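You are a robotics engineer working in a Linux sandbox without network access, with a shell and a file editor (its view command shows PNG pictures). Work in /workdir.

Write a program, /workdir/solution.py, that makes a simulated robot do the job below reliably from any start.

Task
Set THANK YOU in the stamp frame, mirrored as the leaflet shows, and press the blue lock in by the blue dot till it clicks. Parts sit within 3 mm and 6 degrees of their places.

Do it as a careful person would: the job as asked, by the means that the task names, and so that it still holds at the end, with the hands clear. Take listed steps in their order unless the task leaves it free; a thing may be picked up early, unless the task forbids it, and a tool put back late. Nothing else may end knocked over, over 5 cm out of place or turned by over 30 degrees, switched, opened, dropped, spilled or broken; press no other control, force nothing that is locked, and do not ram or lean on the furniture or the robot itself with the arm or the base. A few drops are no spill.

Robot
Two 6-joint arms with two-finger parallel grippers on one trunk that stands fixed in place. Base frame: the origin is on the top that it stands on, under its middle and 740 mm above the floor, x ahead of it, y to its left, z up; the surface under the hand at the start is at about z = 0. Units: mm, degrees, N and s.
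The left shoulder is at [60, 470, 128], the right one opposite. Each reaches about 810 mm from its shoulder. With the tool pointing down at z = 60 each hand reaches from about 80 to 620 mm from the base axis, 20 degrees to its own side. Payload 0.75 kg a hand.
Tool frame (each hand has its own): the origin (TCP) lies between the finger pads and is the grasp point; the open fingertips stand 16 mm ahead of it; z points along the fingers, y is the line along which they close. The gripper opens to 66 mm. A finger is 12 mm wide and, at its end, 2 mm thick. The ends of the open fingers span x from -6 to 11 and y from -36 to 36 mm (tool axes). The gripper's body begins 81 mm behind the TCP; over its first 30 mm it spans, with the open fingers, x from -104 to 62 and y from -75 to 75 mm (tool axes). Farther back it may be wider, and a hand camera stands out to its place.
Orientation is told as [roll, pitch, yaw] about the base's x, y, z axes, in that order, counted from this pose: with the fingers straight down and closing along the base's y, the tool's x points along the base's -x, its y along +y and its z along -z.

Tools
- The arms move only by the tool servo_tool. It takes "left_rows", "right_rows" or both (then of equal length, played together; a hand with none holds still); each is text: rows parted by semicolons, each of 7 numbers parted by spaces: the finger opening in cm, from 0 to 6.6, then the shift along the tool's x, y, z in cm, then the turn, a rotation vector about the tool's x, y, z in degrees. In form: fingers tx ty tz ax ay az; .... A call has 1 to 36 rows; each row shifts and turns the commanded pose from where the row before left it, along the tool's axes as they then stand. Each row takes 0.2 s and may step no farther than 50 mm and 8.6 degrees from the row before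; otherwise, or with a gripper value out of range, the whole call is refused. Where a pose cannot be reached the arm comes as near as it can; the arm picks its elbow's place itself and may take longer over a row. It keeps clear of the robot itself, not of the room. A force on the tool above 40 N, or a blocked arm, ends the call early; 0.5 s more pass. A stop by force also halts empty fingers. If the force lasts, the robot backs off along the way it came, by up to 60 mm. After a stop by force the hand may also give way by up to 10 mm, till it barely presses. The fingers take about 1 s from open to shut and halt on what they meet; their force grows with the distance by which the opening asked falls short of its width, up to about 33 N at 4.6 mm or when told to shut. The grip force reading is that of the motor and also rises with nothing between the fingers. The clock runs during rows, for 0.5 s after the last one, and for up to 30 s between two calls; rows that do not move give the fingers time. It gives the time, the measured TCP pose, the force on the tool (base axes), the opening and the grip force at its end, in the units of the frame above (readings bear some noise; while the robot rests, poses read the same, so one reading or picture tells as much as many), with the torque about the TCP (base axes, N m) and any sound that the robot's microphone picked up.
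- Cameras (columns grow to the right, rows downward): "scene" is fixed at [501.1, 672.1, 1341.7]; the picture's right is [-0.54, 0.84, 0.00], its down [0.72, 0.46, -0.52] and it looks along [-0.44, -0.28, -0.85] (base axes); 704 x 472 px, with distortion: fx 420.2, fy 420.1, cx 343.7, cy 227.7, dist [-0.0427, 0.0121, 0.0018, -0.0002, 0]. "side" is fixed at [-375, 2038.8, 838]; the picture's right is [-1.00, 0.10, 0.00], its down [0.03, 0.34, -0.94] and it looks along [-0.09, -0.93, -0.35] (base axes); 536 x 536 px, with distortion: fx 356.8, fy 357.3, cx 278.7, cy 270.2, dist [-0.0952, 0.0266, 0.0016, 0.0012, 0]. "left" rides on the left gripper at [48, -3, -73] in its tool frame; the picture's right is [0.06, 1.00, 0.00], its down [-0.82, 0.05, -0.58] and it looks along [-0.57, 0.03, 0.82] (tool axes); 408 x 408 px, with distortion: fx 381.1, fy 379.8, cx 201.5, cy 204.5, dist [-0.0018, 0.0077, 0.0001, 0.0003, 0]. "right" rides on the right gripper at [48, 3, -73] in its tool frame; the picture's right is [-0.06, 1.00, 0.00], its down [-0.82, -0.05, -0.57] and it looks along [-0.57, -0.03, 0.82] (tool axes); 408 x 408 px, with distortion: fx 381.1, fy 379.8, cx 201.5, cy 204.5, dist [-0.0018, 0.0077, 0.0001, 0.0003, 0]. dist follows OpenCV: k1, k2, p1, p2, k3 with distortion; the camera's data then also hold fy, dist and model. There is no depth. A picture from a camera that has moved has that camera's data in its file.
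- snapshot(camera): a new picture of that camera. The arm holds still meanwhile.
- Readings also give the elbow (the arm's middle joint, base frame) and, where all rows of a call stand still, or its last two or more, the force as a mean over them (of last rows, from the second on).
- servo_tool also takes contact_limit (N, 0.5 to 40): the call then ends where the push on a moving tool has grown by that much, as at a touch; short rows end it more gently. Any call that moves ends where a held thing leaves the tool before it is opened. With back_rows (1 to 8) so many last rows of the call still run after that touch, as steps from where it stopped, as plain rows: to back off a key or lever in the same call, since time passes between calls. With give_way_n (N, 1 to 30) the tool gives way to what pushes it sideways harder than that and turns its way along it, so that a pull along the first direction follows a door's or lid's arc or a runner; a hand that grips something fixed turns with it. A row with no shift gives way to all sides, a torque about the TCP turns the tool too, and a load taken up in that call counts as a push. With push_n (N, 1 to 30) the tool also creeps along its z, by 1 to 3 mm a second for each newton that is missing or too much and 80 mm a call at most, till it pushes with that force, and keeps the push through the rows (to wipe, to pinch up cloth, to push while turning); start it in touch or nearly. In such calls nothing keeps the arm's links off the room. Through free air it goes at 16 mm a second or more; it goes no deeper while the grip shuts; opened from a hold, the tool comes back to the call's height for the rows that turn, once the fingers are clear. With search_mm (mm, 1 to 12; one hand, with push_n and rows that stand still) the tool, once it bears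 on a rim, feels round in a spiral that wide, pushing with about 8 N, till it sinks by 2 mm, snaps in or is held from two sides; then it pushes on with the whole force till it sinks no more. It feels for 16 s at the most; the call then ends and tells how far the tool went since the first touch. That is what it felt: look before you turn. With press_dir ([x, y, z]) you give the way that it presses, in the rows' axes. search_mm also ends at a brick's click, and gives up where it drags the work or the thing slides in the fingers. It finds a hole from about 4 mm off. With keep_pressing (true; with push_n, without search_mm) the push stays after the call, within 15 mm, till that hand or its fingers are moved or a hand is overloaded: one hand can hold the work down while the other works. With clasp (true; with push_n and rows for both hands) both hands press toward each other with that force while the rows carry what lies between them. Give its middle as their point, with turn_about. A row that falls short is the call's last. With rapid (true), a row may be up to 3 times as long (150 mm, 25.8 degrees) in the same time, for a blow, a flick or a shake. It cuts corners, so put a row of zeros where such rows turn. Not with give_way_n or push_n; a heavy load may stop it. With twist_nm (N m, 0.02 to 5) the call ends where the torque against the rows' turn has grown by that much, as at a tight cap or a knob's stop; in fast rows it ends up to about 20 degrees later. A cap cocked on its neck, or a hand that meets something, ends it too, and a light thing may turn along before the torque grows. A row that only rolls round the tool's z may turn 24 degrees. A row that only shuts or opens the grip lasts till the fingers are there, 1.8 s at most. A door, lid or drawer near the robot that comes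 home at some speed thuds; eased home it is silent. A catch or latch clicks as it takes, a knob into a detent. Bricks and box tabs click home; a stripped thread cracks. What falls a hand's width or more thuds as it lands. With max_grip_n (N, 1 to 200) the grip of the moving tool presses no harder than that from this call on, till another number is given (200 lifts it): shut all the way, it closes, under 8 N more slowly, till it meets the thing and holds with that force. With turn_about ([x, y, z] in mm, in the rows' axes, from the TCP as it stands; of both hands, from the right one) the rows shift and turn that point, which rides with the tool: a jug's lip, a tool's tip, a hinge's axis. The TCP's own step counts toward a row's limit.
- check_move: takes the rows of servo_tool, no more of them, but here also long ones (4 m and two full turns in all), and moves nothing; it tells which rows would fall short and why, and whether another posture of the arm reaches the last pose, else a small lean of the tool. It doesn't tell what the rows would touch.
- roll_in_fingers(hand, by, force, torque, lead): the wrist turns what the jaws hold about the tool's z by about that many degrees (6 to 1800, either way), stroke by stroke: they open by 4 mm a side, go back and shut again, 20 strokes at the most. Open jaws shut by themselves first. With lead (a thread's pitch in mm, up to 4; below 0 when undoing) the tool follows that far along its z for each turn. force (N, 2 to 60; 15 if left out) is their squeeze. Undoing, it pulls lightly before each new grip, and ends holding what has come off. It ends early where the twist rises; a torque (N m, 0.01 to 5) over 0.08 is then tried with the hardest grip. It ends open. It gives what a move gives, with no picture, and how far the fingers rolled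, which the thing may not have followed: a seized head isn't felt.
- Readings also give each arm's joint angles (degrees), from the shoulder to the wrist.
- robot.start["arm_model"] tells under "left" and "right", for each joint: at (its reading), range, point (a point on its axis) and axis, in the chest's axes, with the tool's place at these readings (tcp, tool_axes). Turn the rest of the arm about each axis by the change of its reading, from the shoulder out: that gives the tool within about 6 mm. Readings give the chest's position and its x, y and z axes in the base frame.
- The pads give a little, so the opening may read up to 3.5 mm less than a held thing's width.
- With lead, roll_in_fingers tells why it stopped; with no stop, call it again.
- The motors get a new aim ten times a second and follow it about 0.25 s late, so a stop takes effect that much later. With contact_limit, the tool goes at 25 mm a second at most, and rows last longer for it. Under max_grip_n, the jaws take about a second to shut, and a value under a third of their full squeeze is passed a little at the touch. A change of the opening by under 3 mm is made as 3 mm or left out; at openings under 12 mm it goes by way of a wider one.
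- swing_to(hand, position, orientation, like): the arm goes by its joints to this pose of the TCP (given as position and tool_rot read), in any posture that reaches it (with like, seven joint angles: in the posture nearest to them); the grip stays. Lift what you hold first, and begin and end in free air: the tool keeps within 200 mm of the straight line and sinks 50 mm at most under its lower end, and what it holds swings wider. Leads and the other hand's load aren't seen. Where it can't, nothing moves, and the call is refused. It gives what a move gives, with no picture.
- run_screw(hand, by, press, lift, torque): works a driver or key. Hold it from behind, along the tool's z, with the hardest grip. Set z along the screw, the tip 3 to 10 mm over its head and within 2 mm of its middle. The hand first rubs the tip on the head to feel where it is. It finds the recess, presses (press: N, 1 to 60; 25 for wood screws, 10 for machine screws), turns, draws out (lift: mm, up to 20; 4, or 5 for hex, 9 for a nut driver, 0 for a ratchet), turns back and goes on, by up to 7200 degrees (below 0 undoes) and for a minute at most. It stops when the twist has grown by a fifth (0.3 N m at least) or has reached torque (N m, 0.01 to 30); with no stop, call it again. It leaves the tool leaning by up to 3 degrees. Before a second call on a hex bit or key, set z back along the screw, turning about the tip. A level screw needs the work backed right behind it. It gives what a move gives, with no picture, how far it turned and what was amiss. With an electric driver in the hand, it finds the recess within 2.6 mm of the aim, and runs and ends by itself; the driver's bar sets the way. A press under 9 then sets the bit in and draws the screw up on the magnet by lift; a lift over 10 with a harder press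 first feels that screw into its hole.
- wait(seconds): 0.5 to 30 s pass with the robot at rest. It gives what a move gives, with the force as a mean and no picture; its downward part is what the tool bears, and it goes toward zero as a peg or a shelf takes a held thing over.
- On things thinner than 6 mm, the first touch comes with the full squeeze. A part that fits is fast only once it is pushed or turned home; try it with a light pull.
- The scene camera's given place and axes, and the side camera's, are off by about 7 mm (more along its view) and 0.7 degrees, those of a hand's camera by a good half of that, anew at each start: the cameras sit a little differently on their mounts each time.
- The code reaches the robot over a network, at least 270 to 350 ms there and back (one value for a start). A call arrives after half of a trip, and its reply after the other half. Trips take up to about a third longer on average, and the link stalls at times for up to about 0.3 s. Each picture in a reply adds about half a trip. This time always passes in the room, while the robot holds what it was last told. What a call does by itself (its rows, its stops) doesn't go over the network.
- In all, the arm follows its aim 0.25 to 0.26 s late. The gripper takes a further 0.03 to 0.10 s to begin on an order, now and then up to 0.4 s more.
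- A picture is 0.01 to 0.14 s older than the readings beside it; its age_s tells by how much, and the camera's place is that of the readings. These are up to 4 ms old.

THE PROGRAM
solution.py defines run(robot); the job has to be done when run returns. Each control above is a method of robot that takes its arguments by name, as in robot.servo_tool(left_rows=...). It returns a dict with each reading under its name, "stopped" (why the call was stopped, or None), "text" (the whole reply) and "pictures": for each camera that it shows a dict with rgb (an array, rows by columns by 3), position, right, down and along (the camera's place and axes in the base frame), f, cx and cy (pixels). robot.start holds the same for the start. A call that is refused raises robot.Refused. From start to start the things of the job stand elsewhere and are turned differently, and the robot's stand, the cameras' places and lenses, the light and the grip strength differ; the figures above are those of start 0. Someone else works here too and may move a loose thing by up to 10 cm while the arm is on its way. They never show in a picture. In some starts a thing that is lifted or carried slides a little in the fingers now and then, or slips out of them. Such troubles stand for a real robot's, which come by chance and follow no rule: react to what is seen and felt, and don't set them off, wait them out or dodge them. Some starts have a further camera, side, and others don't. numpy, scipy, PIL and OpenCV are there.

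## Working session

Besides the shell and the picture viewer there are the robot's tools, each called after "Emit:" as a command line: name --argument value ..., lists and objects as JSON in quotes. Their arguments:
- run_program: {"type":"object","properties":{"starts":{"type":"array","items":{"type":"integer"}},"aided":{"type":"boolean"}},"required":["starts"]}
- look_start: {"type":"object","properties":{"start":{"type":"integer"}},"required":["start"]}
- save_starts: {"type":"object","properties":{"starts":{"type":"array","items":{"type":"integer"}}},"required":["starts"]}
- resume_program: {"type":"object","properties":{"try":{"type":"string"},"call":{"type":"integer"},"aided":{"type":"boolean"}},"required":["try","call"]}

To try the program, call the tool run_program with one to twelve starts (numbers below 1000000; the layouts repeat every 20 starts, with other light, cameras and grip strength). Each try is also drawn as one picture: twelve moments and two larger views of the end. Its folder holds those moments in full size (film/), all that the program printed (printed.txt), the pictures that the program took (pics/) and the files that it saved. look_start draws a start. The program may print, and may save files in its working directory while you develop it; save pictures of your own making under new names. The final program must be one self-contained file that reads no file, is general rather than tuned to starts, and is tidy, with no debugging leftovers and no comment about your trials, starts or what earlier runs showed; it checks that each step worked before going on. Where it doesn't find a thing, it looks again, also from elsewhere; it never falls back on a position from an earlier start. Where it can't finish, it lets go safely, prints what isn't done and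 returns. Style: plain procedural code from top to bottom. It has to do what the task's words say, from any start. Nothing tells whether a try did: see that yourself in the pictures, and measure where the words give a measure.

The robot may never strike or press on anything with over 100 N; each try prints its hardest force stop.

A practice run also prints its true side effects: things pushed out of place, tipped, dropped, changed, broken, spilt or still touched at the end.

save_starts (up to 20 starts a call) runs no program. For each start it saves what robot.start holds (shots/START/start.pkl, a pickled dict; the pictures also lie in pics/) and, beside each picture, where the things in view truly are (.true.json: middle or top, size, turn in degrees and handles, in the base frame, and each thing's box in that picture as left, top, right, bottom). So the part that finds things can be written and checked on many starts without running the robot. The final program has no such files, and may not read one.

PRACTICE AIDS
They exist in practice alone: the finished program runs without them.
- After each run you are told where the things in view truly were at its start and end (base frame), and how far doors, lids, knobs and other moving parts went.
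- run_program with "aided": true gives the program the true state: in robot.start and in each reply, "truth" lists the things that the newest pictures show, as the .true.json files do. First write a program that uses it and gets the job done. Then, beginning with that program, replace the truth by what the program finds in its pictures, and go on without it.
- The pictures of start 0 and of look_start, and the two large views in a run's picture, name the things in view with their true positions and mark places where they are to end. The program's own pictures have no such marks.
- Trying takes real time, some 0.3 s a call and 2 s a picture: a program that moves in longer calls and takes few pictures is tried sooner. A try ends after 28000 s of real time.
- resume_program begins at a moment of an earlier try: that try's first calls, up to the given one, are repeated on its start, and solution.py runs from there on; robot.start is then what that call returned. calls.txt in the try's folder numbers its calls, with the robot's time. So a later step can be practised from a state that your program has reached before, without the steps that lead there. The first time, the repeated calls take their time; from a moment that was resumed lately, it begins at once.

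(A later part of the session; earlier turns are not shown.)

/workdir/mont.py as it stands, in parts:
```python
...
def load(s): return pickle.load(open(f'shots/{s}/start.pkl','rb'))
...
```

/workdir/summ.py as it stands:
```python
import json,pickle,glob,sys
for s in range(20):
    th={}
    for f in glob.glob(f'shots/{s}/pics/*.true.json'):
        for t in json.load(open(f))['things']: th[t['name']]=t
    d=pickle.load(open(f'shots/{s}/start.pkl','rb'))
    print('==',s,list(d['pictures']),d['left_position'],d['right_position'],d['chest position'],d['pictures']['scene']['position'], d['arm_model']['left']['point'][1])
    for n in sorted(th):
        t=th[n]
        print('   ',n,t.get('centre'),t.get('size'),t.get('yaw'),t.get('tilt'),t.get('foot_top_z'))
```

View /workdir/v/m0.png

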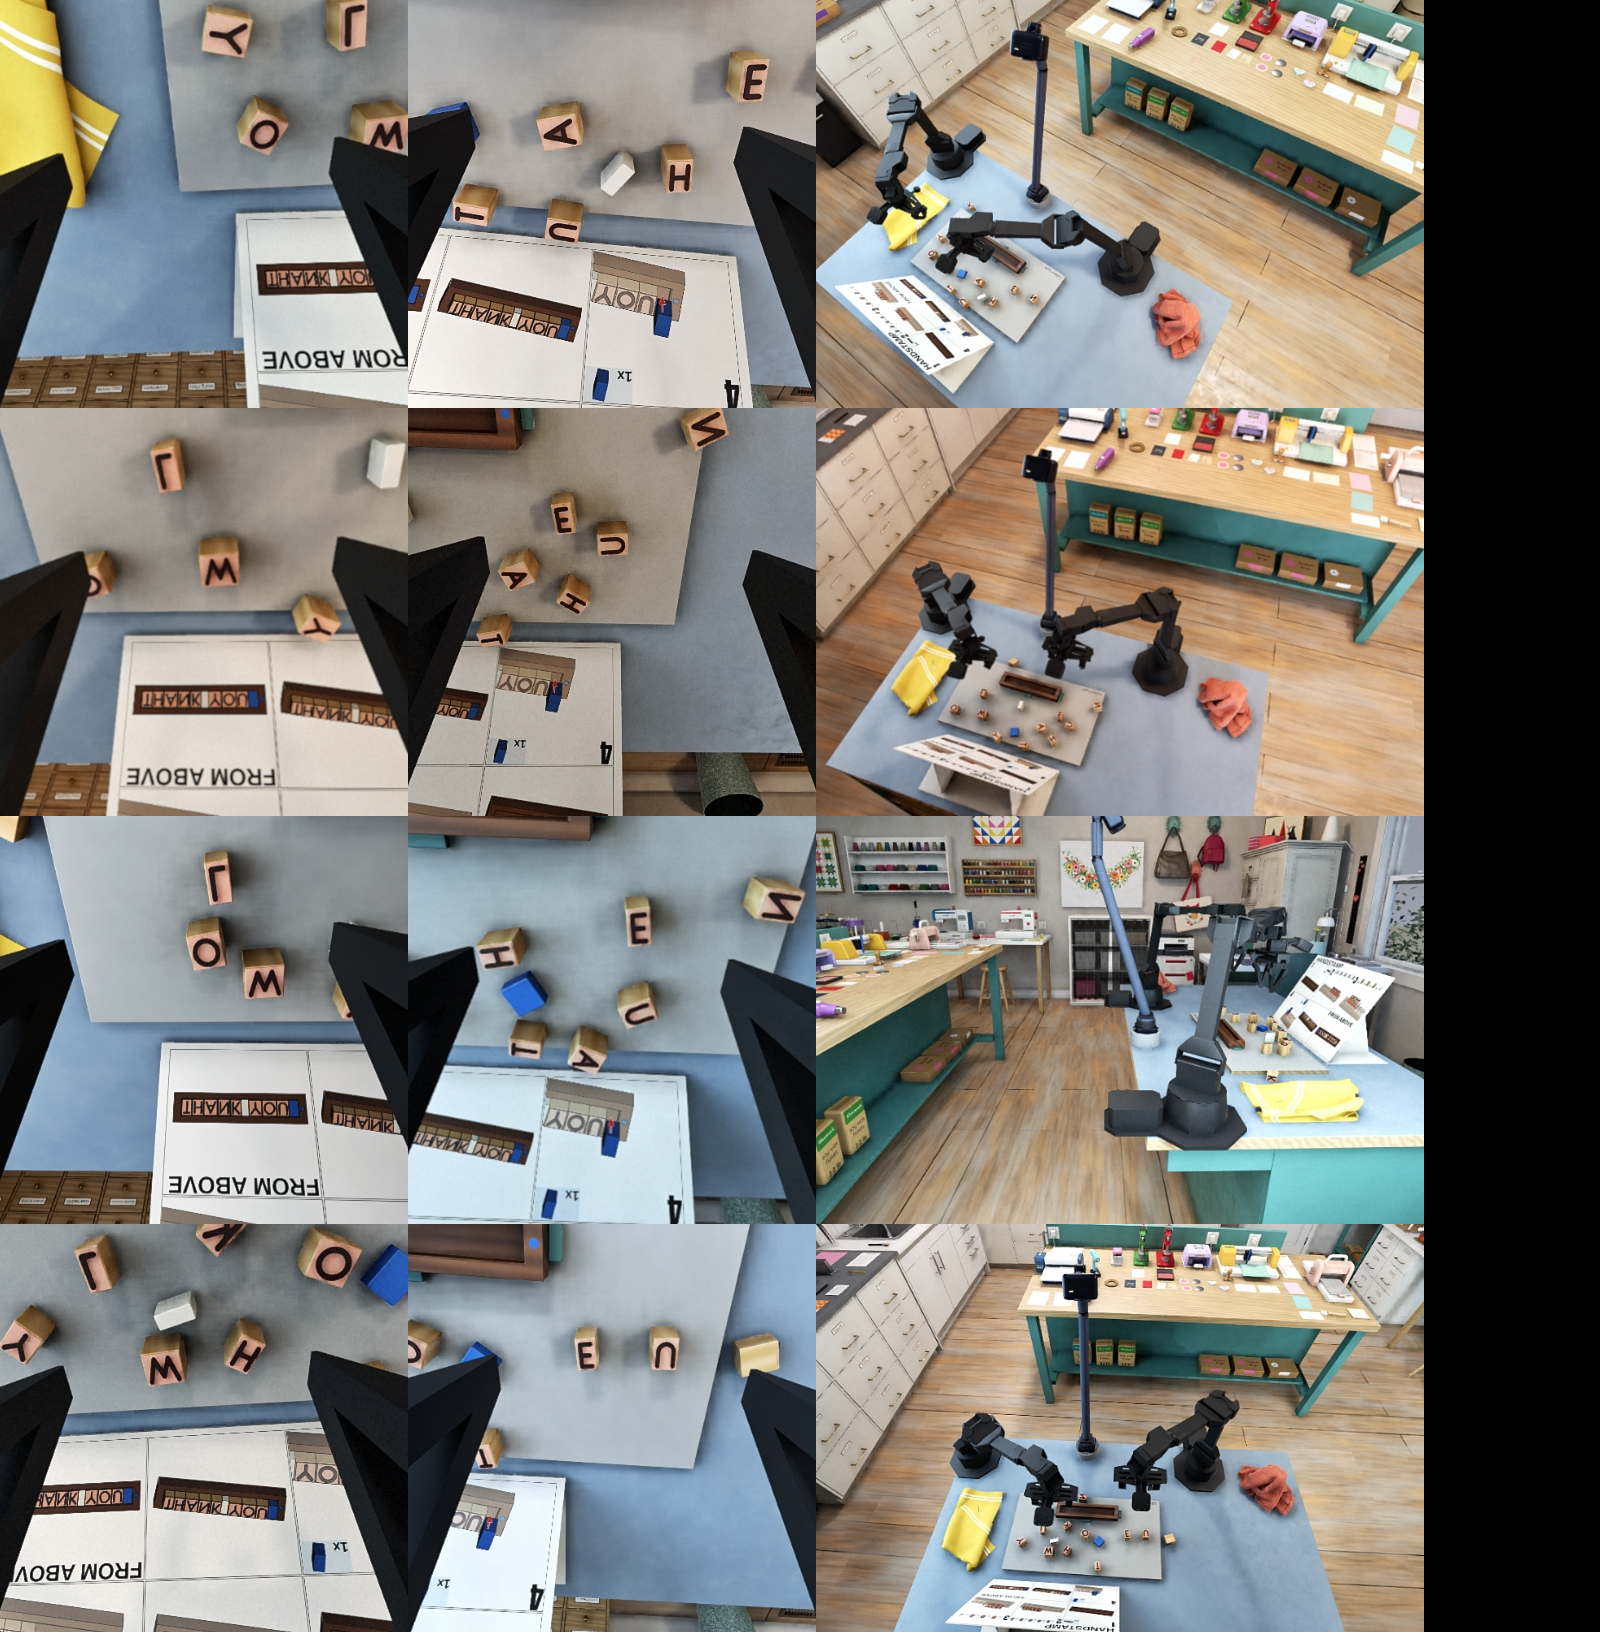

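```bash
cd /workdir; cat > solution.py <<'E'
import numpy as np, os, pickle
from scipy.spatial.transform import Rotation as Ro
R0=np.diag([-1.,1,-1])
def pose(r,h):
    return np.array(r[h+'_position'],float), Ro.from_euler('xyz',r[h+'_tool_rot'],degrees=True).as_matrix()@R0
def rows_to(p0,Ra,p1,Rb,g,step=30,astep=7):
    rv=Ro.from_matrix(Ra.T@Rb).as_rotvec()
    n=int(max(1,np.ceil(np.linalg.norm(p1-p0)/step),np.ceil(np.degrees(np.linalg.norm(rv))/astep)))
    out=[];R=Ra
    for i in range(n):
        t=R.T@(p1-p0)/n/10; a=np.degrees(rv)/n
        out.append('%.2f %.4f %.4f %.4f %.4f %.4f %.4f'%(g/10,*t,*a))
        R=R@Ro.from_rotvec(rv/n).as_matrix()
    return out
def rpy(*a): return Ro.from_euler('xyz',a,degrees=True).as_matrix()@R0
def run(robot):
    print(os.getcwd(), os.listdir('.'), [a for a in dir(robot) if not a.startswith('_')])
    r=robot.start
    cmd={h:pose(r,h) for h in ('left','right')}
    def go(h,p,R,g=66):
        p=np.array(p,float)
        rows=rows_to(*cmd[h],p,R,g)
        r=robot.servo_tool(**{h+'_rows':';'.join(rows)})
        cmd[h]=(p,R)
        print(h,p,len(rows),'->',r[h+'_position'],r[h+'_tool_rot'],r[h+'_contact_force'],r['stopped'],r['time_s'],list(r.get('pictures',{})))
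        return r
    r=go('left',[300,330,230],rpy(0,0,0)); print(r['text'])
    r=go('right',[380,-90,200],rpy(0,-20,0)); s=robot.snapshot(camera='right'); print(s.keys(), s['text'])
    r=go('right',[480,-110,110],rpy(0,-20,0)); robot.snapshot(camera='right')
    r=go('right',[480,20,110],rpy(0,-20,0)); robot.snapshot(camera='right')
    r=go('right',[480,130,110],rpy(0,-20,0)); robot.snapshot(camera='right')
    r=go('right',[500,110,220],rpy(0,-20,0)); robot.snapshot(camera='right')
    r=go('right',[500,-50,220],rpy(0,-20,0)); robot.snapshot(camera='right')
    r=go('right',[260,30,220],rpy(0,25,0)); robot.snapshot(camera='right')
    r=go('right',[270,100,100],rpy(0,25,0)); robot.snapshot(camera='right')
    r=go('right',[270,-40,100],rpy(0,25,0)); robot.snapshot(camera='right')
    r=go('right',[260,-40,100],rpy(0,0,0),28); robot.wait(seconds=1); robot.snapshot(camera='right')
    r=go('right',[280,70,100],rpy(0,0,90),0); robot.wait(seconds=1); robot.snapshot(camera='right')
    r=go('right',[280,0,100],rpy(0,0,-90),66); robot.wait(seconds=1); robot.snapshot(camera='right')
    robot.snapshot(camera='scene')
E
```

```text
(no output)
```

Emit:
run_program --starts '[0]' --aided true

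```text
start 0: the program ran to its end; ended at 44 s after 29 calls; force stops 1, the hardest at 40 N; side effects: none; picture: runs/002_start0/film.png
truly, at the start (base frame, mm): letter u block middle [494.0, 59.0, 29.0], turned -6.0 degrees; letter o block middle [428.0, -172.0, 29.0], turned -119.0 degrees; letter y block middle [361.0, -197.0, 29.0], turned -13.0 degrees; spacer block middle [445.0, 99.0, 26.0], turned 57.0 degrees; letter k block middle [191.0, -207.0, 17.0], turned -16.0 degrees; letter n block middle [346.0, 259.0, 29.0], turned 82.0 degrees; letter a block middle [409.0, 53.0, 29.0], turned -164.0 degrees; letter h block middle [435.0, 145.0, 29.0], turned -82.0 degrees; letter t block middle [485.0, -15.0, 29.0], turned 173.0 degrees; type lock middle [421.0, -30.0, 20.0], turned 109.0 degrees; letter l block middle [360.0, -120.0, 29.0], turned -82.0 degrees; stamp frame middle [280.0, 30.0, 25.0], turned -90.0 degrees; letter e block middle [360.0, 180.0, 29.0], turned -82.0 degrees; type board middle [355.0, 30.0, 10.0], turned -90.0 degrees; letter w block middle [435.0, -85.0, 29.0], turned -86.0 degrees; yellow tea towel middle [363.0, -392.0, 8.0], its own corners [[211.0, -347.0, 1.0], [213.0, -478.0, 1.0], [258.0, -437.0, 6.0], [424.0, -284.0, 1.0]], 35% lying open
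truly, at the end (base frame, mm): letter u block middle [506.0, 79.0, 29.0], turned -6.0 degrees; letter o block middle [439.0, -151.0, 29.0], turned -120.0 degrees; letter y block middle [371.0, -175.0, 29.0], turned -13.0 degrees; spacer block middle [458.0, 120.0, 26.0], turned 56.0 degrees; letter k block middle [191.0, -207.0, 17.0], turned -16.0 degrees; letter n block middle [360.0, 281.0, 29.0], turned 82.0 degrees; letter a block middle [421.0, 74.0, 29.0], turned -165.0 degrees; letter h block middle [447.0, 166.0, 29.0], turned -82.0 degrees; letter t block middle [497.0, 5.0, 29.0], turned 173.0 degrees; type lock middle [432.0, -9.0, 20.0], turned 108.0 degrees; letter l block middle [371.0, -98.0, 29.0], turned -82.0 degrees; stamp frame middle [293.0, 53.0, 25.0], turned -86.0 degrees; letter w block middle [446.0, -64.0, 29.0], turned -87.0 degrees; type board middle [368.0, 52.0, 10.0], turned -90.0 degrees; letter e block middle [373.0, 202.0, 29.0], turned -82.0 degrees; yellow tea towel middle [363.0, -392.0, 8.0], its own corners [[211.0, -347.0, 1.0], [213.0, -478.0, 1.0], [258.0, -437.0, 6.0], [424.0, -284.0, 1.0]], 35% lying open
/workdir/runs/002_start0 ['.link', 'solution.py', 'printed.txt', 'pics'] ['Refused', 'start']
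left [300. 330. 230.] 9 -> [301.1, 329.7, 229.0] [-0.1, 0.3, -0.2] [10.6, -7.7, 6.1] None 2.5 []
time_s: 2.5
left_position: [301.1, 329.7, 229.0]
left_tool_rot: [-0.1, 0.3, -0.2]
left_contact_force: [10.6, -7.7, 6.1]
left_moment: [0.13, 0.07, 0.05]
left_gripper_width: 66.0
left_gripper_force: 0.0
left_joint angles: [30.0, -15.0, 0.0, 105.9, 0.3, 89.4, 29.7]
left_elbow: [42.9, 480.0, 432.8]
right_position: [361.2, -212.3, 229.7]
right_tool_rot: [-0.5, 0.4, 0.0]
right_contact_force: [-1.4, -2.7, -2.1]
right_moment: [0.18, -0.08, -0.02]
right_gripper_width: 66.0
right_gripper_force: 0.0
right_joint angles: [40.6, 7.7, 0.0, 80.1, -0.1, 92.9, 40.5]
right_elbow: [135.0, -406.1, 416.9]
left joints allow a turn about the tool's z of: [200.0, -140.0]
chest position: [0.1, -0.1, 128.0]
chest axes: [[1.0, 0.0, 0.0], [0.0, 1.0, 0.0], [0.0, 0.0, 1.0]]
right [380. -90. 200.] 5 -> [378.1, -92.7, 201.3] [-0.1, -20.0, 0.1] [-8.1, -14.3, -4.6] None 4.6 []
dict_keys(['stopped', 'text', 'taken', 'truth', 'pictures']) taken
right [ 480. -110.  110.] 5 -> [475.4, -109.9, 110.9] [-0.2, -19.9, 0.0] [-12.7, -11.8, -1.3] None 7.1 []
right [480.  20. 110.] 5 -> [482.3, -8.5, 110.5] [0.2, -19.9, -0.2] [-3.1, -5.9, 1.8] None 9.6 []
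right [480. 130. 110.] 4 -> [481.8, -8.0, 110.5] [0.2, -20.0, -0.2] [-3.8, -5.5, 1.6] None 11.3 []
right [500. 110. 220.] 4 -> [479.8, -10.0, 110.2] [-0.5, -19.5, 0.2] [-2.7, -1.6, -1.6] None 12.9 []
right [500. -50. 220.] 6 -> [480.5, -168.6, 100.1] [-1.1, -18.7, 0.4] [14.7, 12.5, -1.2] None 15.8 []
right [260.  30. 220.] 9 -> [243.8, -89.2, 115.9] [0.3, 24.0, 0.2] [3.0, 2.3, 3.1] None 19.1 []
right [270. 100. 100.] 5 -> [249.4, -30.2, 36.9] [0.8, 24.4, -0.4] [8.4, 14.8, -0.4] stopped in row 5 (right hand): the force on the tool passed its limit at 40 N (the readings are from after the stop); the commanded pose is now the measured one 21.7 []
right [270. -40. 100.] 5 -> [247.7, -171.7, 32.7] [0.3, 25.0, -0.5] [10.0, 10.8, -4.8] None 24.2 []
right [260. -40. 100.] 4 -> [238.8, -173.0, 34.6] [0.4, 0.2, -1.0] [8.3, 11.4, -3.6] None 26.5 []
right [280.  70. 100.] 13 -> [260.9, -68.2, 44.7] [-0.8, -0.7, 88.5] [-8.5, -20.5, 2.6] None 32.4 []
right [280.   0. 100.] 26 -> [258.0, -131.6, 32.3] [0.4, 0.0, -90.3] [6.6, 12.6, -5.0] None 41.0 []
```

```bash
cd /workdir/runs/002_start0; ls . pics film | head -80; cut -c1-250 calls.txt | head -40; cd /workdir; cat > grid.py <<'E'
import cv2,numpy as np,sys
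def grid(ims,cols,out,scale=1):
    ims=[cv2.imread(i) if isinstance(i,str) else i for i in ims]
    ims=[cv2.resize(i,None,fx=scale,fy=scale,interpolation=cv2.INTER_CUBIC) for i in ims]
    h=max(i.shape[0] for i in ims);w=max(i.shape[1] for i in ims)
    ims=[np.pad(i,((0,h-i.shape[0]),(0,w-i.shape[1]),(0,0))) for i in ims]
    while len(ims)%cols: ims.append(np.zeros_like(ims[0]))
    cv2.imwrite(out,np.vstack([np.hstack(ims[k:k+cols]) for k in range(0,len(ims),cols)]))
if __name__=='__main__':
    grid(sys.argv[4:],int(sys.argv[2]),sys.argv[1],float(sys.argv[3]))
E
python grid.py v/a.png 4 1 runs/002_start0/pics/*right.png
```

```text
.:
calls.txt
film
film.png
pics
printed.txt
solution.py

film:
00_0s.png
01_7s.png
02_7s.png
03_13s.png
04_19s.png
05_24s.png
06_24s.png
07_32s.png
08_41s.png
09_44s.png
10_44s.png
11_44s.png

pics:
000_left.json
000_left.png
000_right.json
000_right.png
000_scene.json
000_scene.png
000_side.json
000_side.png
003_right.json
003_right.png
006_right.json
006_right.png
008_right.json
008_right.png
010_right.json
010_right.png
013_right.json
013_right.png
015_right.json
015_right.png
018_right.json
018_right.png
020_right.json
020_right.png
023_right.json
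023_right.png
026_right.json
026_right.png
030_right.json
030_right.png
034_right.json
034_right.png
035_scene.json
035_scene.png
1 2.5 s servo_tool
2 4.6 s servo_tool
3 5.0 s snapshot
4 7.1 s servo_tool
5 7.5 s snapshot
6 9.6 s servo_tool
7 10.0 s snapshot
8 11.3 s servo_tool
9 11.7 s snapshot
10 12.9 s servo_tool
11 13.4 s snapshot
12 15.8 s servo_tool
13 16.2 s snapshot
14 19.1 s servo_tool
15 19.5 s snapshot
16 21.7 s servo_tool
17 22.1 s snapshot
18 24.2 s servo_tool
19 24.6 s snapshot
20 26.5 s servo_tool
21 28.4 s wait
22 28.8 s snapshot
23 32.4 s servo_tool
24 34.2 s wait
25 34.7 s snapshot
26 41.0 s servo_tool
27 42.9 s wait
28 43.2 s snapshot
29 43.9 s snapshot
```

View /workdir/v/a.png

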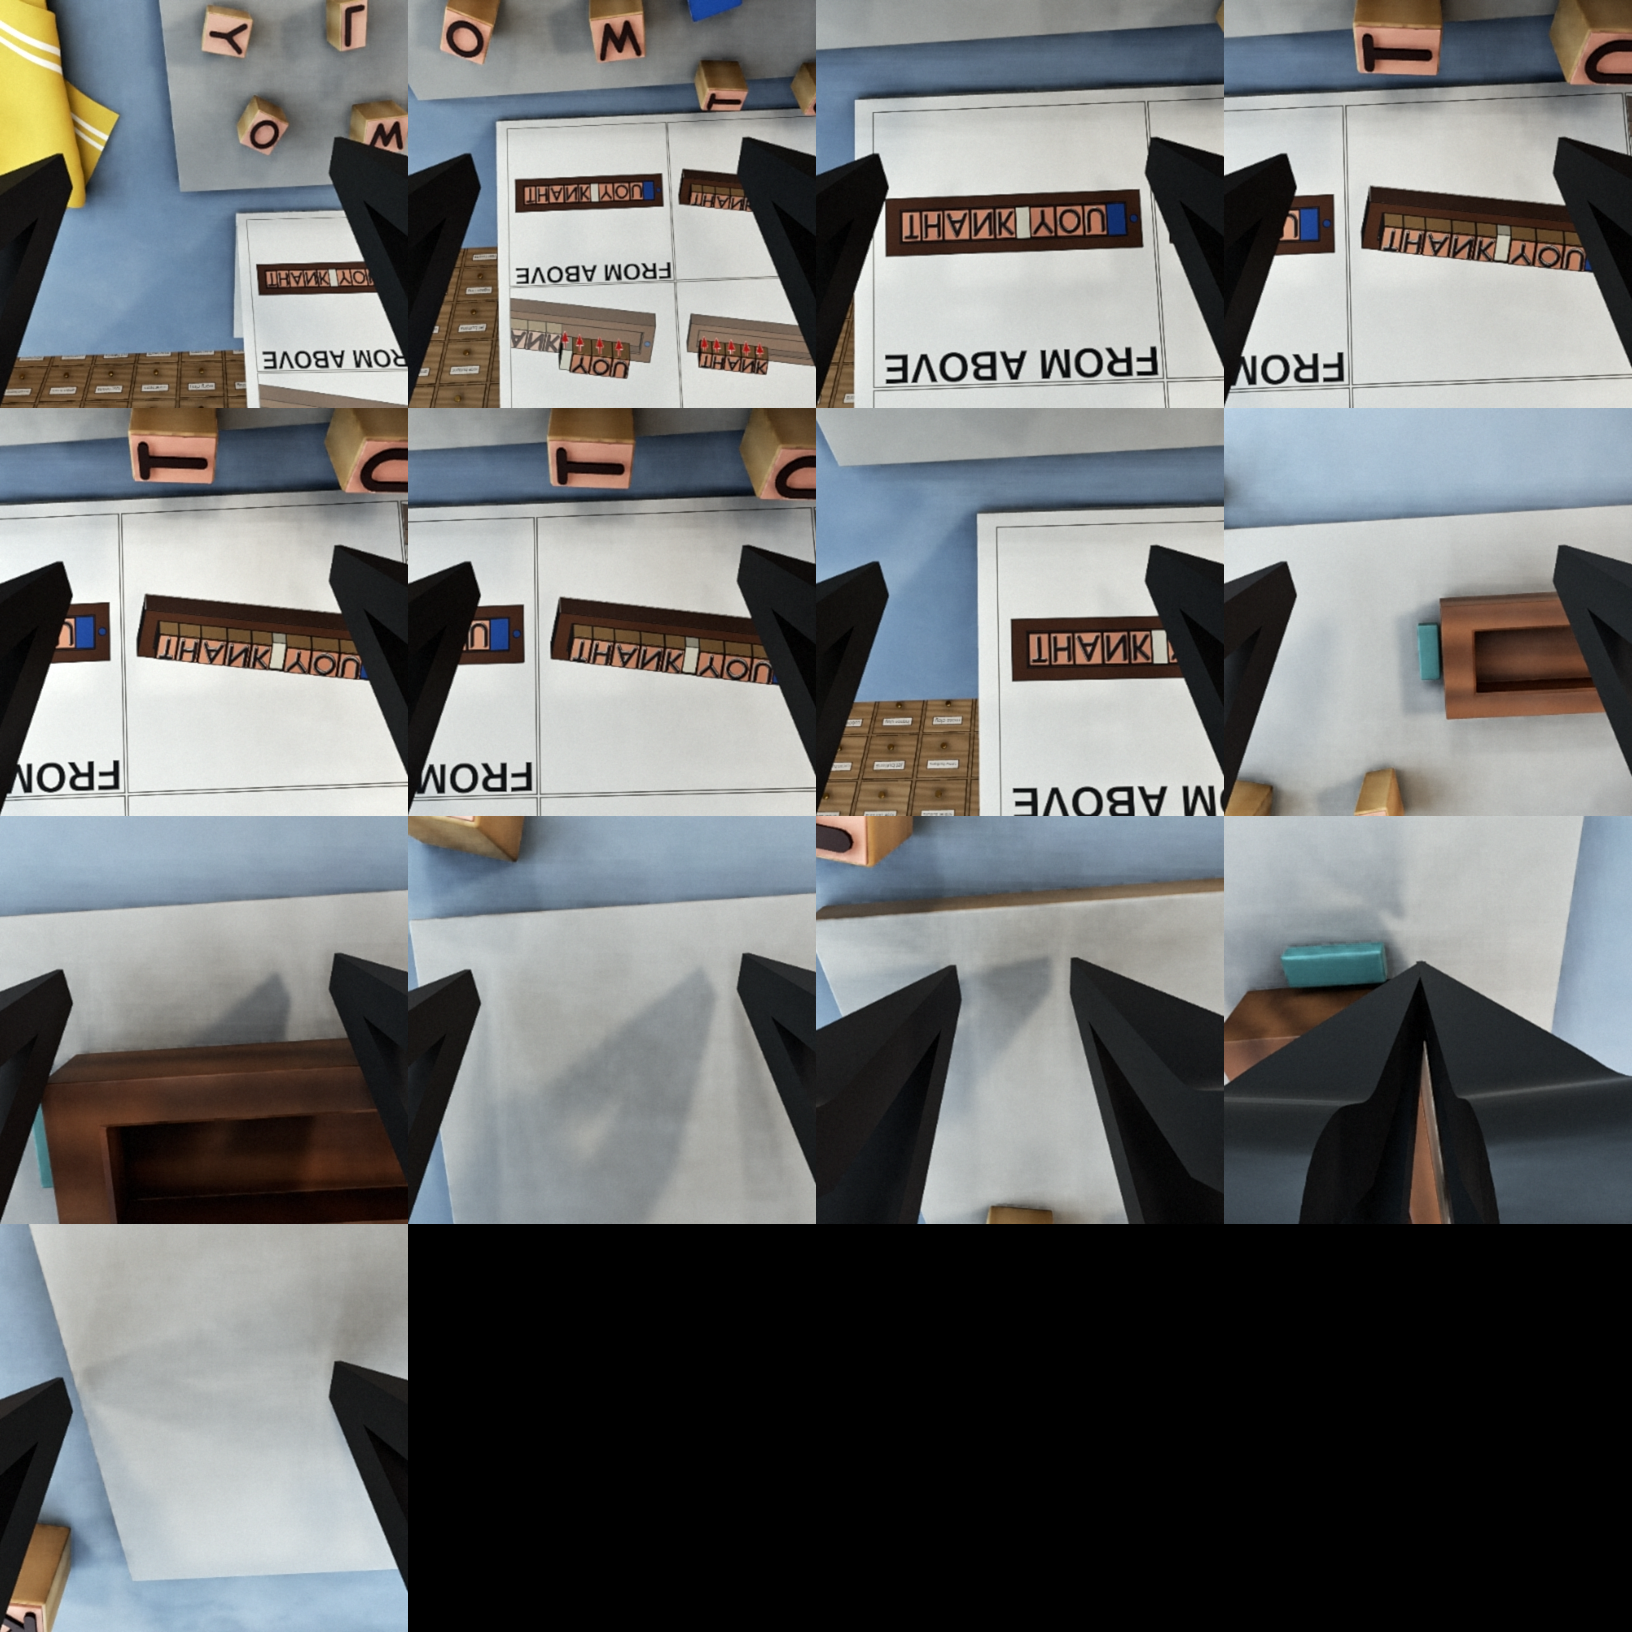

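```bash
cd /workdir
cat > xlib.py <<'E'
import numpy as np, os, pickle, time
from scipy.spatial.transform import Rotation as Ro
R0=np.diag([-1.,1,-1])
def pose(r,h):
    return np.array(r[h+'_position'],float), Ro.from_euler('xyz',r[h+'_tool_rot'],degrees=True).as_matrix()@R0
def rows_to(p0,Ra,p1,Rb,g,step=30,astep=7):
    rv=Ro.from_matrix(Ra.T@Rb).as_rotvec()
    n=int(max(1,np.ceil(np.linalg.norm(p1-p0)/step),np.ceil(np.degrees(np.linalg.norm(rv))/astep)))
    out=[];R=Ra
    for i in range(n):
        t=R.T@(p1-p0)/n/10; a=np.degrees(rv)/n
        out.append('%.2f %.4f %.4f %.4f %.4f %.4f %.4f'%(g/10,*t,*a))
        R=R@Ro.from_rotvec(rv/n).as_matrix()
    return out
def ypr(yaw,pitch=0,roll=0):
    return Ro.from_euler('ZYX',[yaw,pitch,roll],degrees=True).as_matrix()@R0
class X:
    def __init__(s,robot):
        s.robot=robot; s.r=robot.start; s.cmd={h:pose(s.r,h) for h in ('left','right')}; s.g={h:s.r[h+'_gripper_width'] for h in ('left','right')}; s.log=[]
    def reach(s,h,p,R):
        sh=np.array([60,470 if h=='left' else -470,128.])
        return np.linalg.norm(np.array(p)-200*R[:,2]-sh)
    def go(s,h,p,R=None,g=None,step=30,hold=0,quiet=False,**kw):
        p=np.array(p,float)
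        if R is None: R=s.cmd[h][1]
        if g is None: g=s.g[h]
        if s.reach(h,p,R)>597: print('unreachable',p); return None
        rows=rows_to(*s.cmd[h],p,R,g,step)+['%.2f 0 0 0 0 0 0'%(g/10)]*hold
        r=s.r=s.robot.servo_tool(**{h+'_rows':';'.join(rows)},**kw)
        s.cmd[h]=(p,R); s.g[h]=g
        pm,Rm=pose(r,h)
        if not quiet: print(h,p.round(1),len(rows),'err',(pm-p).round(1),np.degrees(Ro.from_matrix(Rm@R.T).as_rotvec()).round(1),'F',r[h+'_contact_force'],'w',r[h+'_gripper_width'],r['stopped'],r['time_s'])
        extra=[l for l in r['text'].split('\n') if not l.startswith(('left','right','chest','time_s'))]
        if extra: print('   TEXT',extra)
        if r['stopped']: s.cmd[h]=(pm,Rm)
        return r
    def snap(s,h,tag=''):
        a=s.robot.snapshot(camera=h)
        s.log.append(dict(h=h,tag=tag,pic=a['pictures'][h],truth=a.get('truth'),r={k:v for k,v in s.r.items() if k not in('pictures','truth')}))
        return a
    def save(s):
        pickle.dump(s.log,open('log.pkl','wb'))
E
cat > e2.py <<'E'
def run(robot):
    x=X(robot); rng=np.random.default_rng(0)
    x.go('right',[300,-330,230],ypr(0))
    # frame geometry
    for p,R in [([280,30,230],ypr(0,30)),([280,110,110],ypr(0,30)),([280,30,110],ypr(0,30)),([280,-30,110],ypr(-30,0)),([280,-40,90],ypr(-90,0)),([280,60,90],ypr(-90,0)),([280,110,80],ypr(-90,0)),([280,110,80],ypr(-90,25)),([280,120,80],ypr(0,0)),([280,120,80],ypr(90,0))]:
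        if x.go('left',p,R): x.snap('left')
    x.go('left',[280,120,150],ypr(0,0))
    for p,R in [([470,130,110],ypr(0,-20)),([500,130,150],ypr(0,-30)),([520,60,200],ypr(0,-40)),([540,130,270],ypr(0,-45)),([540,10,270],ypr(-20,-45)),([350,130,230],ypr(0,0))]:
        if x.go('left',p,R): x.snap('left')
    x.go('left',[300,330,230],ypr(0))
    for p,R in [([400,-60,150],ypr(0,0)),([420,-40,70],ypr(20,0)),([420,-40,70],ypr(70,-25)),([420,-40,70],ypr(110,-15)),([300,-150,150],ypr(0,0)),([215,-207,80],ypr(0,0))]:
        if x.go('right',p,R): x.snap('right')
    x.save()
E
cat xlib.py e2.py > solution.py
```

```text
(no output)
```

Emit:
run_program --starts '[0]' --aided true

```text
start 0: the program ran to its end; ended at 64 s after 43 calls; force stops 0; side effects: none; picture: runs/003_start0/film.png
truly, at the start (base frame, mm): letter u block middle [494.0, 59.0, 29.0], turned -6.0 degrees; letter o block middle [428.0, -172.0, 29.0], turned -119.0 degrees; letter y block middle [361.0, -197.0, 29.0], turned -13.0 degrees; spacer block middle [445.0, 99.0, 26.0], turned 57.0 degrees; letter k block middle [191.0, -207.0, 17.0], turned -16.0 degrees; letter n block middle [346.0, 259.0, 29.0], turned 82.0 degrees; letter a block middle [409.0, 53.0, 29.0], turned -164.0 degrees; letter h block middle [435.0, 145.0, 29.0], turned -82.0 degrees; letter t block middle [485.0, -15.0, 29.0], turned 173.0 degrees; type lock middle [421.0, -30.0, 20.0], turned 109.0 degrees; letter l block middle [360.0, -120.0, 29.0], turned -82.0 degrees; stamp frame middle [280.0, 30.0, 25.0], turned -90.0 degrees; letter e block middle [360.0, 180.0, 29.0], turned -82.0 degrees; type board middle [355.0, 30.0, 10.0], turned -90.0 degrees; letter w block middle [435.0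, -85.0, 29.0], turned -86.0 degrees; yellow tea towel middle [363.0, -392.0, 8.0], its own corners [[211.0, -347.0, 1.0], [213.0, -478.0, 1.0], [258.0, -437.0, 6.0], [424.0, -284.0, 1.0]], 35% lying open
truly, at the end (base frame, mm): letter u block middle [494.0, 59.0, 29.0], turned -6.0 degrees; letter o block middle [428.0, -172.0, 29.0], turned -119.0 degrees; letter y block middle [361.0, -197.0, 29.0], turned -13.0 degrees; spacer block middle [445.0, 99.0, 26.0], turned 57.0 degrees; letter k block middle [191.0, -207.0, 17.0], turned -16.0 degrees; letter n block middle [346.0, 259.0, 29.0], turned 82.0 degrees; letter a block middle [409.0, 53.0, 29.0], turned -164.0 degrees; letter h block middle [435.0, 145.0, 29.0], turned -82.0 degrees; letter t block middle [485.0, -15.0, 29.0], turned 173.0 degrees; type lock middle [421.0, -30.0, 20.0], turned 109.0 degrees; letter l block middle [360.0, -120.0, 29.0], turned -82.0 degrees; yellow tea towel middle [363.0, -392.0, 8.0], its own corners [[211.0, -347.0, 1.0], [213.0, -478.0, 1.0], [258.0, -437.0, 6.0], [424.0, -284.0, 1.0]], 35% lying open; stamp frame middle [280.0, 30.0, 25.0], turned -90.0 degrees; letter e block middle [360.0, 180.0, 29.0], turned -82.0 degrees; letter w block middle [448.0, -81.0, 27.0], turned 81.0 degrees; type board middle [355.0, 30.0, 10.0], turned -90.0 degrees
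right [ 300. -330.  230.] 5 err [ 4.3  3.1 -1.4] [-0.2  0.5  0.1] F [9.7, 7.2, 3.6] w 66.0 None 1.8
unreachable [280.  30. 230.]
left [280. 110. 110.] 5 err [ 0.3 -1.1 -2. ] [ 0.3 -0.4 -0.4] F [8.9, -10.3, 2.9] w 66.0 None 3.6
left [280.  30. 110.] 3 err [1.1 3.2 2.3] [-0.2 -0.6 -0.1] F [-14.6, 21.3, -4.6] w 66.0 None 5.7
left [280. -30. 110.] 7 err [ 1.  -0.6 -3.3] [0.4 0.1 0.5] F [10.0, -20.3, 4.9] w 66.0 None 8.6
left [280. -40.  90.] 9 err [1.6 0.9 3.9] [-0.1 -0.5  0.5] F [-11.8, 29.6, -5.6] w 66.0 None 11.9
left [280.  60.  90.] 4 err [ -0.5  -2.  -10.1] [1.2 0.1 0.1] F [8.6, -20.0, 0.1] w 66.0 None 14.2
left [280. 110.  80.] 2 err [ 0.4 -1.  -7.4] [ 0.9  0.1 -0.1] F [8.5, -16.2, -1.6] w 66.0 None 16.1
left [280. 110.  80.] 4 err [0.5 1.7 3.2] [-0.7 -0.3 -0. ] F [-7.8, 18.5, -2.7] w 66.0 None 18.4
left [280. 120.  80.] 14 err [ 0.3 -1.9 -6.2] [ 0.6  0.5 -0.6] F [9.2, -16.9, -0.3] w 66.0 None 22.7
left [280. 120.  80.] 13 err [-0.2 -0.6 -5.7] [ 0.5  0.4 -0.3] F [3.5, -5.3, -4.8] w 66.0 None 26.7
left [280. 120. 150.] 13 err [ -0.6   0.4 -11.1] [1.  0.6 0.4] F [-0.4, -1.0, -8.5] w 66.0 None 30.8
left [470. 130. 110.] 7 err [-3.4 -0.1  2.6] [-0.5  0.4  0. ] F [-14.8, 13.2, -2.7] w 66.0 None 33.2
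left [500. 130. 150.] 2 err [ -2.3   0.7 -10.1] [ 0.6  1.4 -0.3] F [-6.3, 6.0, -4.9] w 66.0 None 35.0
left [520.  60. 200.] 3 err [-1.8  2.3  2.4] [-0.3  0.2 -0.3] F [-17.1, 21.8, -7.6] w 66.0 None 37.1
left [540. 130. 270.] 4 err [  1.4  -4.8 -13.4] [0.4 1.3 0. ] F [20.4, -20.0, 8.1] w 66.0 None 39.4
unreachable [540.  10. 270.]
left [350. 130. 230.] 7 err [ 6.  -1.4 -8.3] [0.7 0.1 0.2] F [16.3, -17.1, 6.0] w 66.0 None 42.3
left [300. 330. 230.] 7 err [ 1.4 -2.1 -1.8] [-0.3  0.3  0. ] F [11.3, -7.3, 7.0] w 66.0 None 45.2
right [400. -60. 150.] 10 err [ 0.  -1.9  2.9] [-0.  -0.1 -0.1] F [-14.7, -19.1, -6.8] w 66.0 None 48.1
right [420. -40.  70.] 3 err [-0.8  1.3  2.9] [-0.3  0.1 -0.2] F [-15.6, -19.3, -2.2] w 66.0 None 50.2
right [420. -40.  70.] 8 err [ -0.8  -0.2 -16.9] [-1.4  1.   0. ] F [13.6, 15.5, -3.7] w 66.0 None 53.3
right [420. -40.  70.] 6 err [-1.3  0.9  3. ] [ 0.3 -0.1 -0.4] F [-16.3, -15.5, -1.0] w 66.0 None 55.9
right [ 300. -150.  150.] 16 err [ 2.6  1.5 -8.7] [-0.8  0.3  0.2] F [11.4, 12.2, -0.5] w 66.0 None 60.8
right [ 215. -207.   80.] 5 err [ 1.5  0.7 -3. ] [-0.8  0.1 -0.1] F [8.6, 11.2, -2.2] w 66.0 None 63.2
```

```bash
cd /workdir; ls runs; python grid.py v/a.png 4 1 $(ls runs/003*/pics/*left.png | tail -n +2) 
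```

```text
002_start0
003_start0
```

View /workdir/v/a.png

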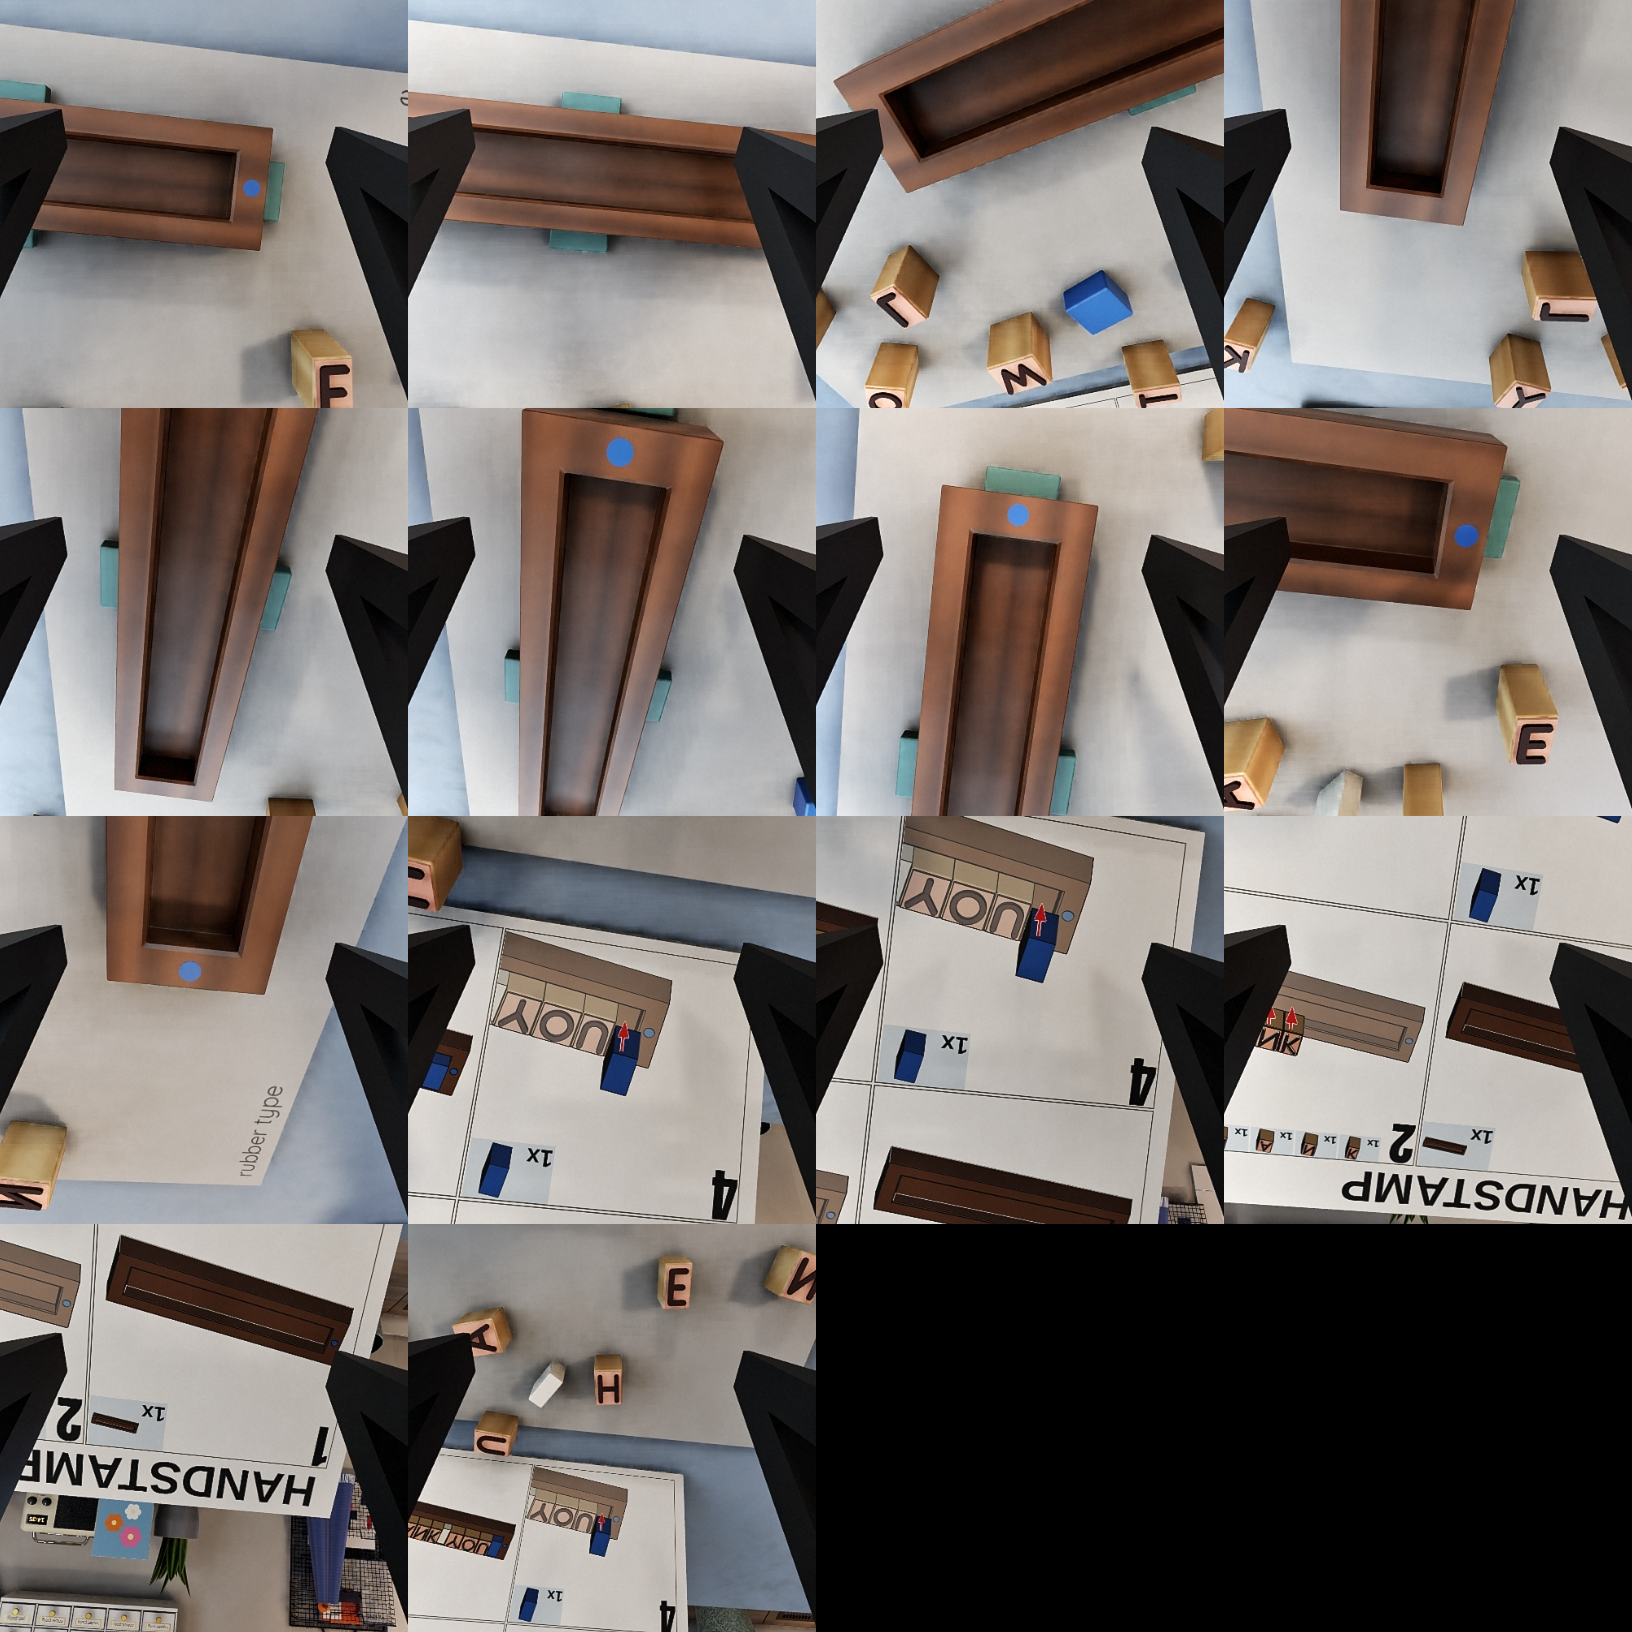

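```bash
cd /workdir; python - <<'E'
import pickle,cv2,numpy as np
from grid import grid
L=pickle.load(open('runs/003_start0/log.pkl','rb'))
def crop(i,x,y,s=136):
    im=L[i]['pic']['rgb'][y:y+s,x:x+s,::-1]
    return cv2.resize(im,(544,544),interpolation=cv2.INTER_CUBIC)
grid([crop(5,140,20),crop(8,110,70),crop(3,110,100),crop(2,230,250),crop(2,40,230),crop(7,260,240)],3,'v/a.png')
grid([l['pic']['rgb'][:,:,::-1] for l in L if l['h']=='right'],3,'v/b.png')
E
```

```text
(no output)
```

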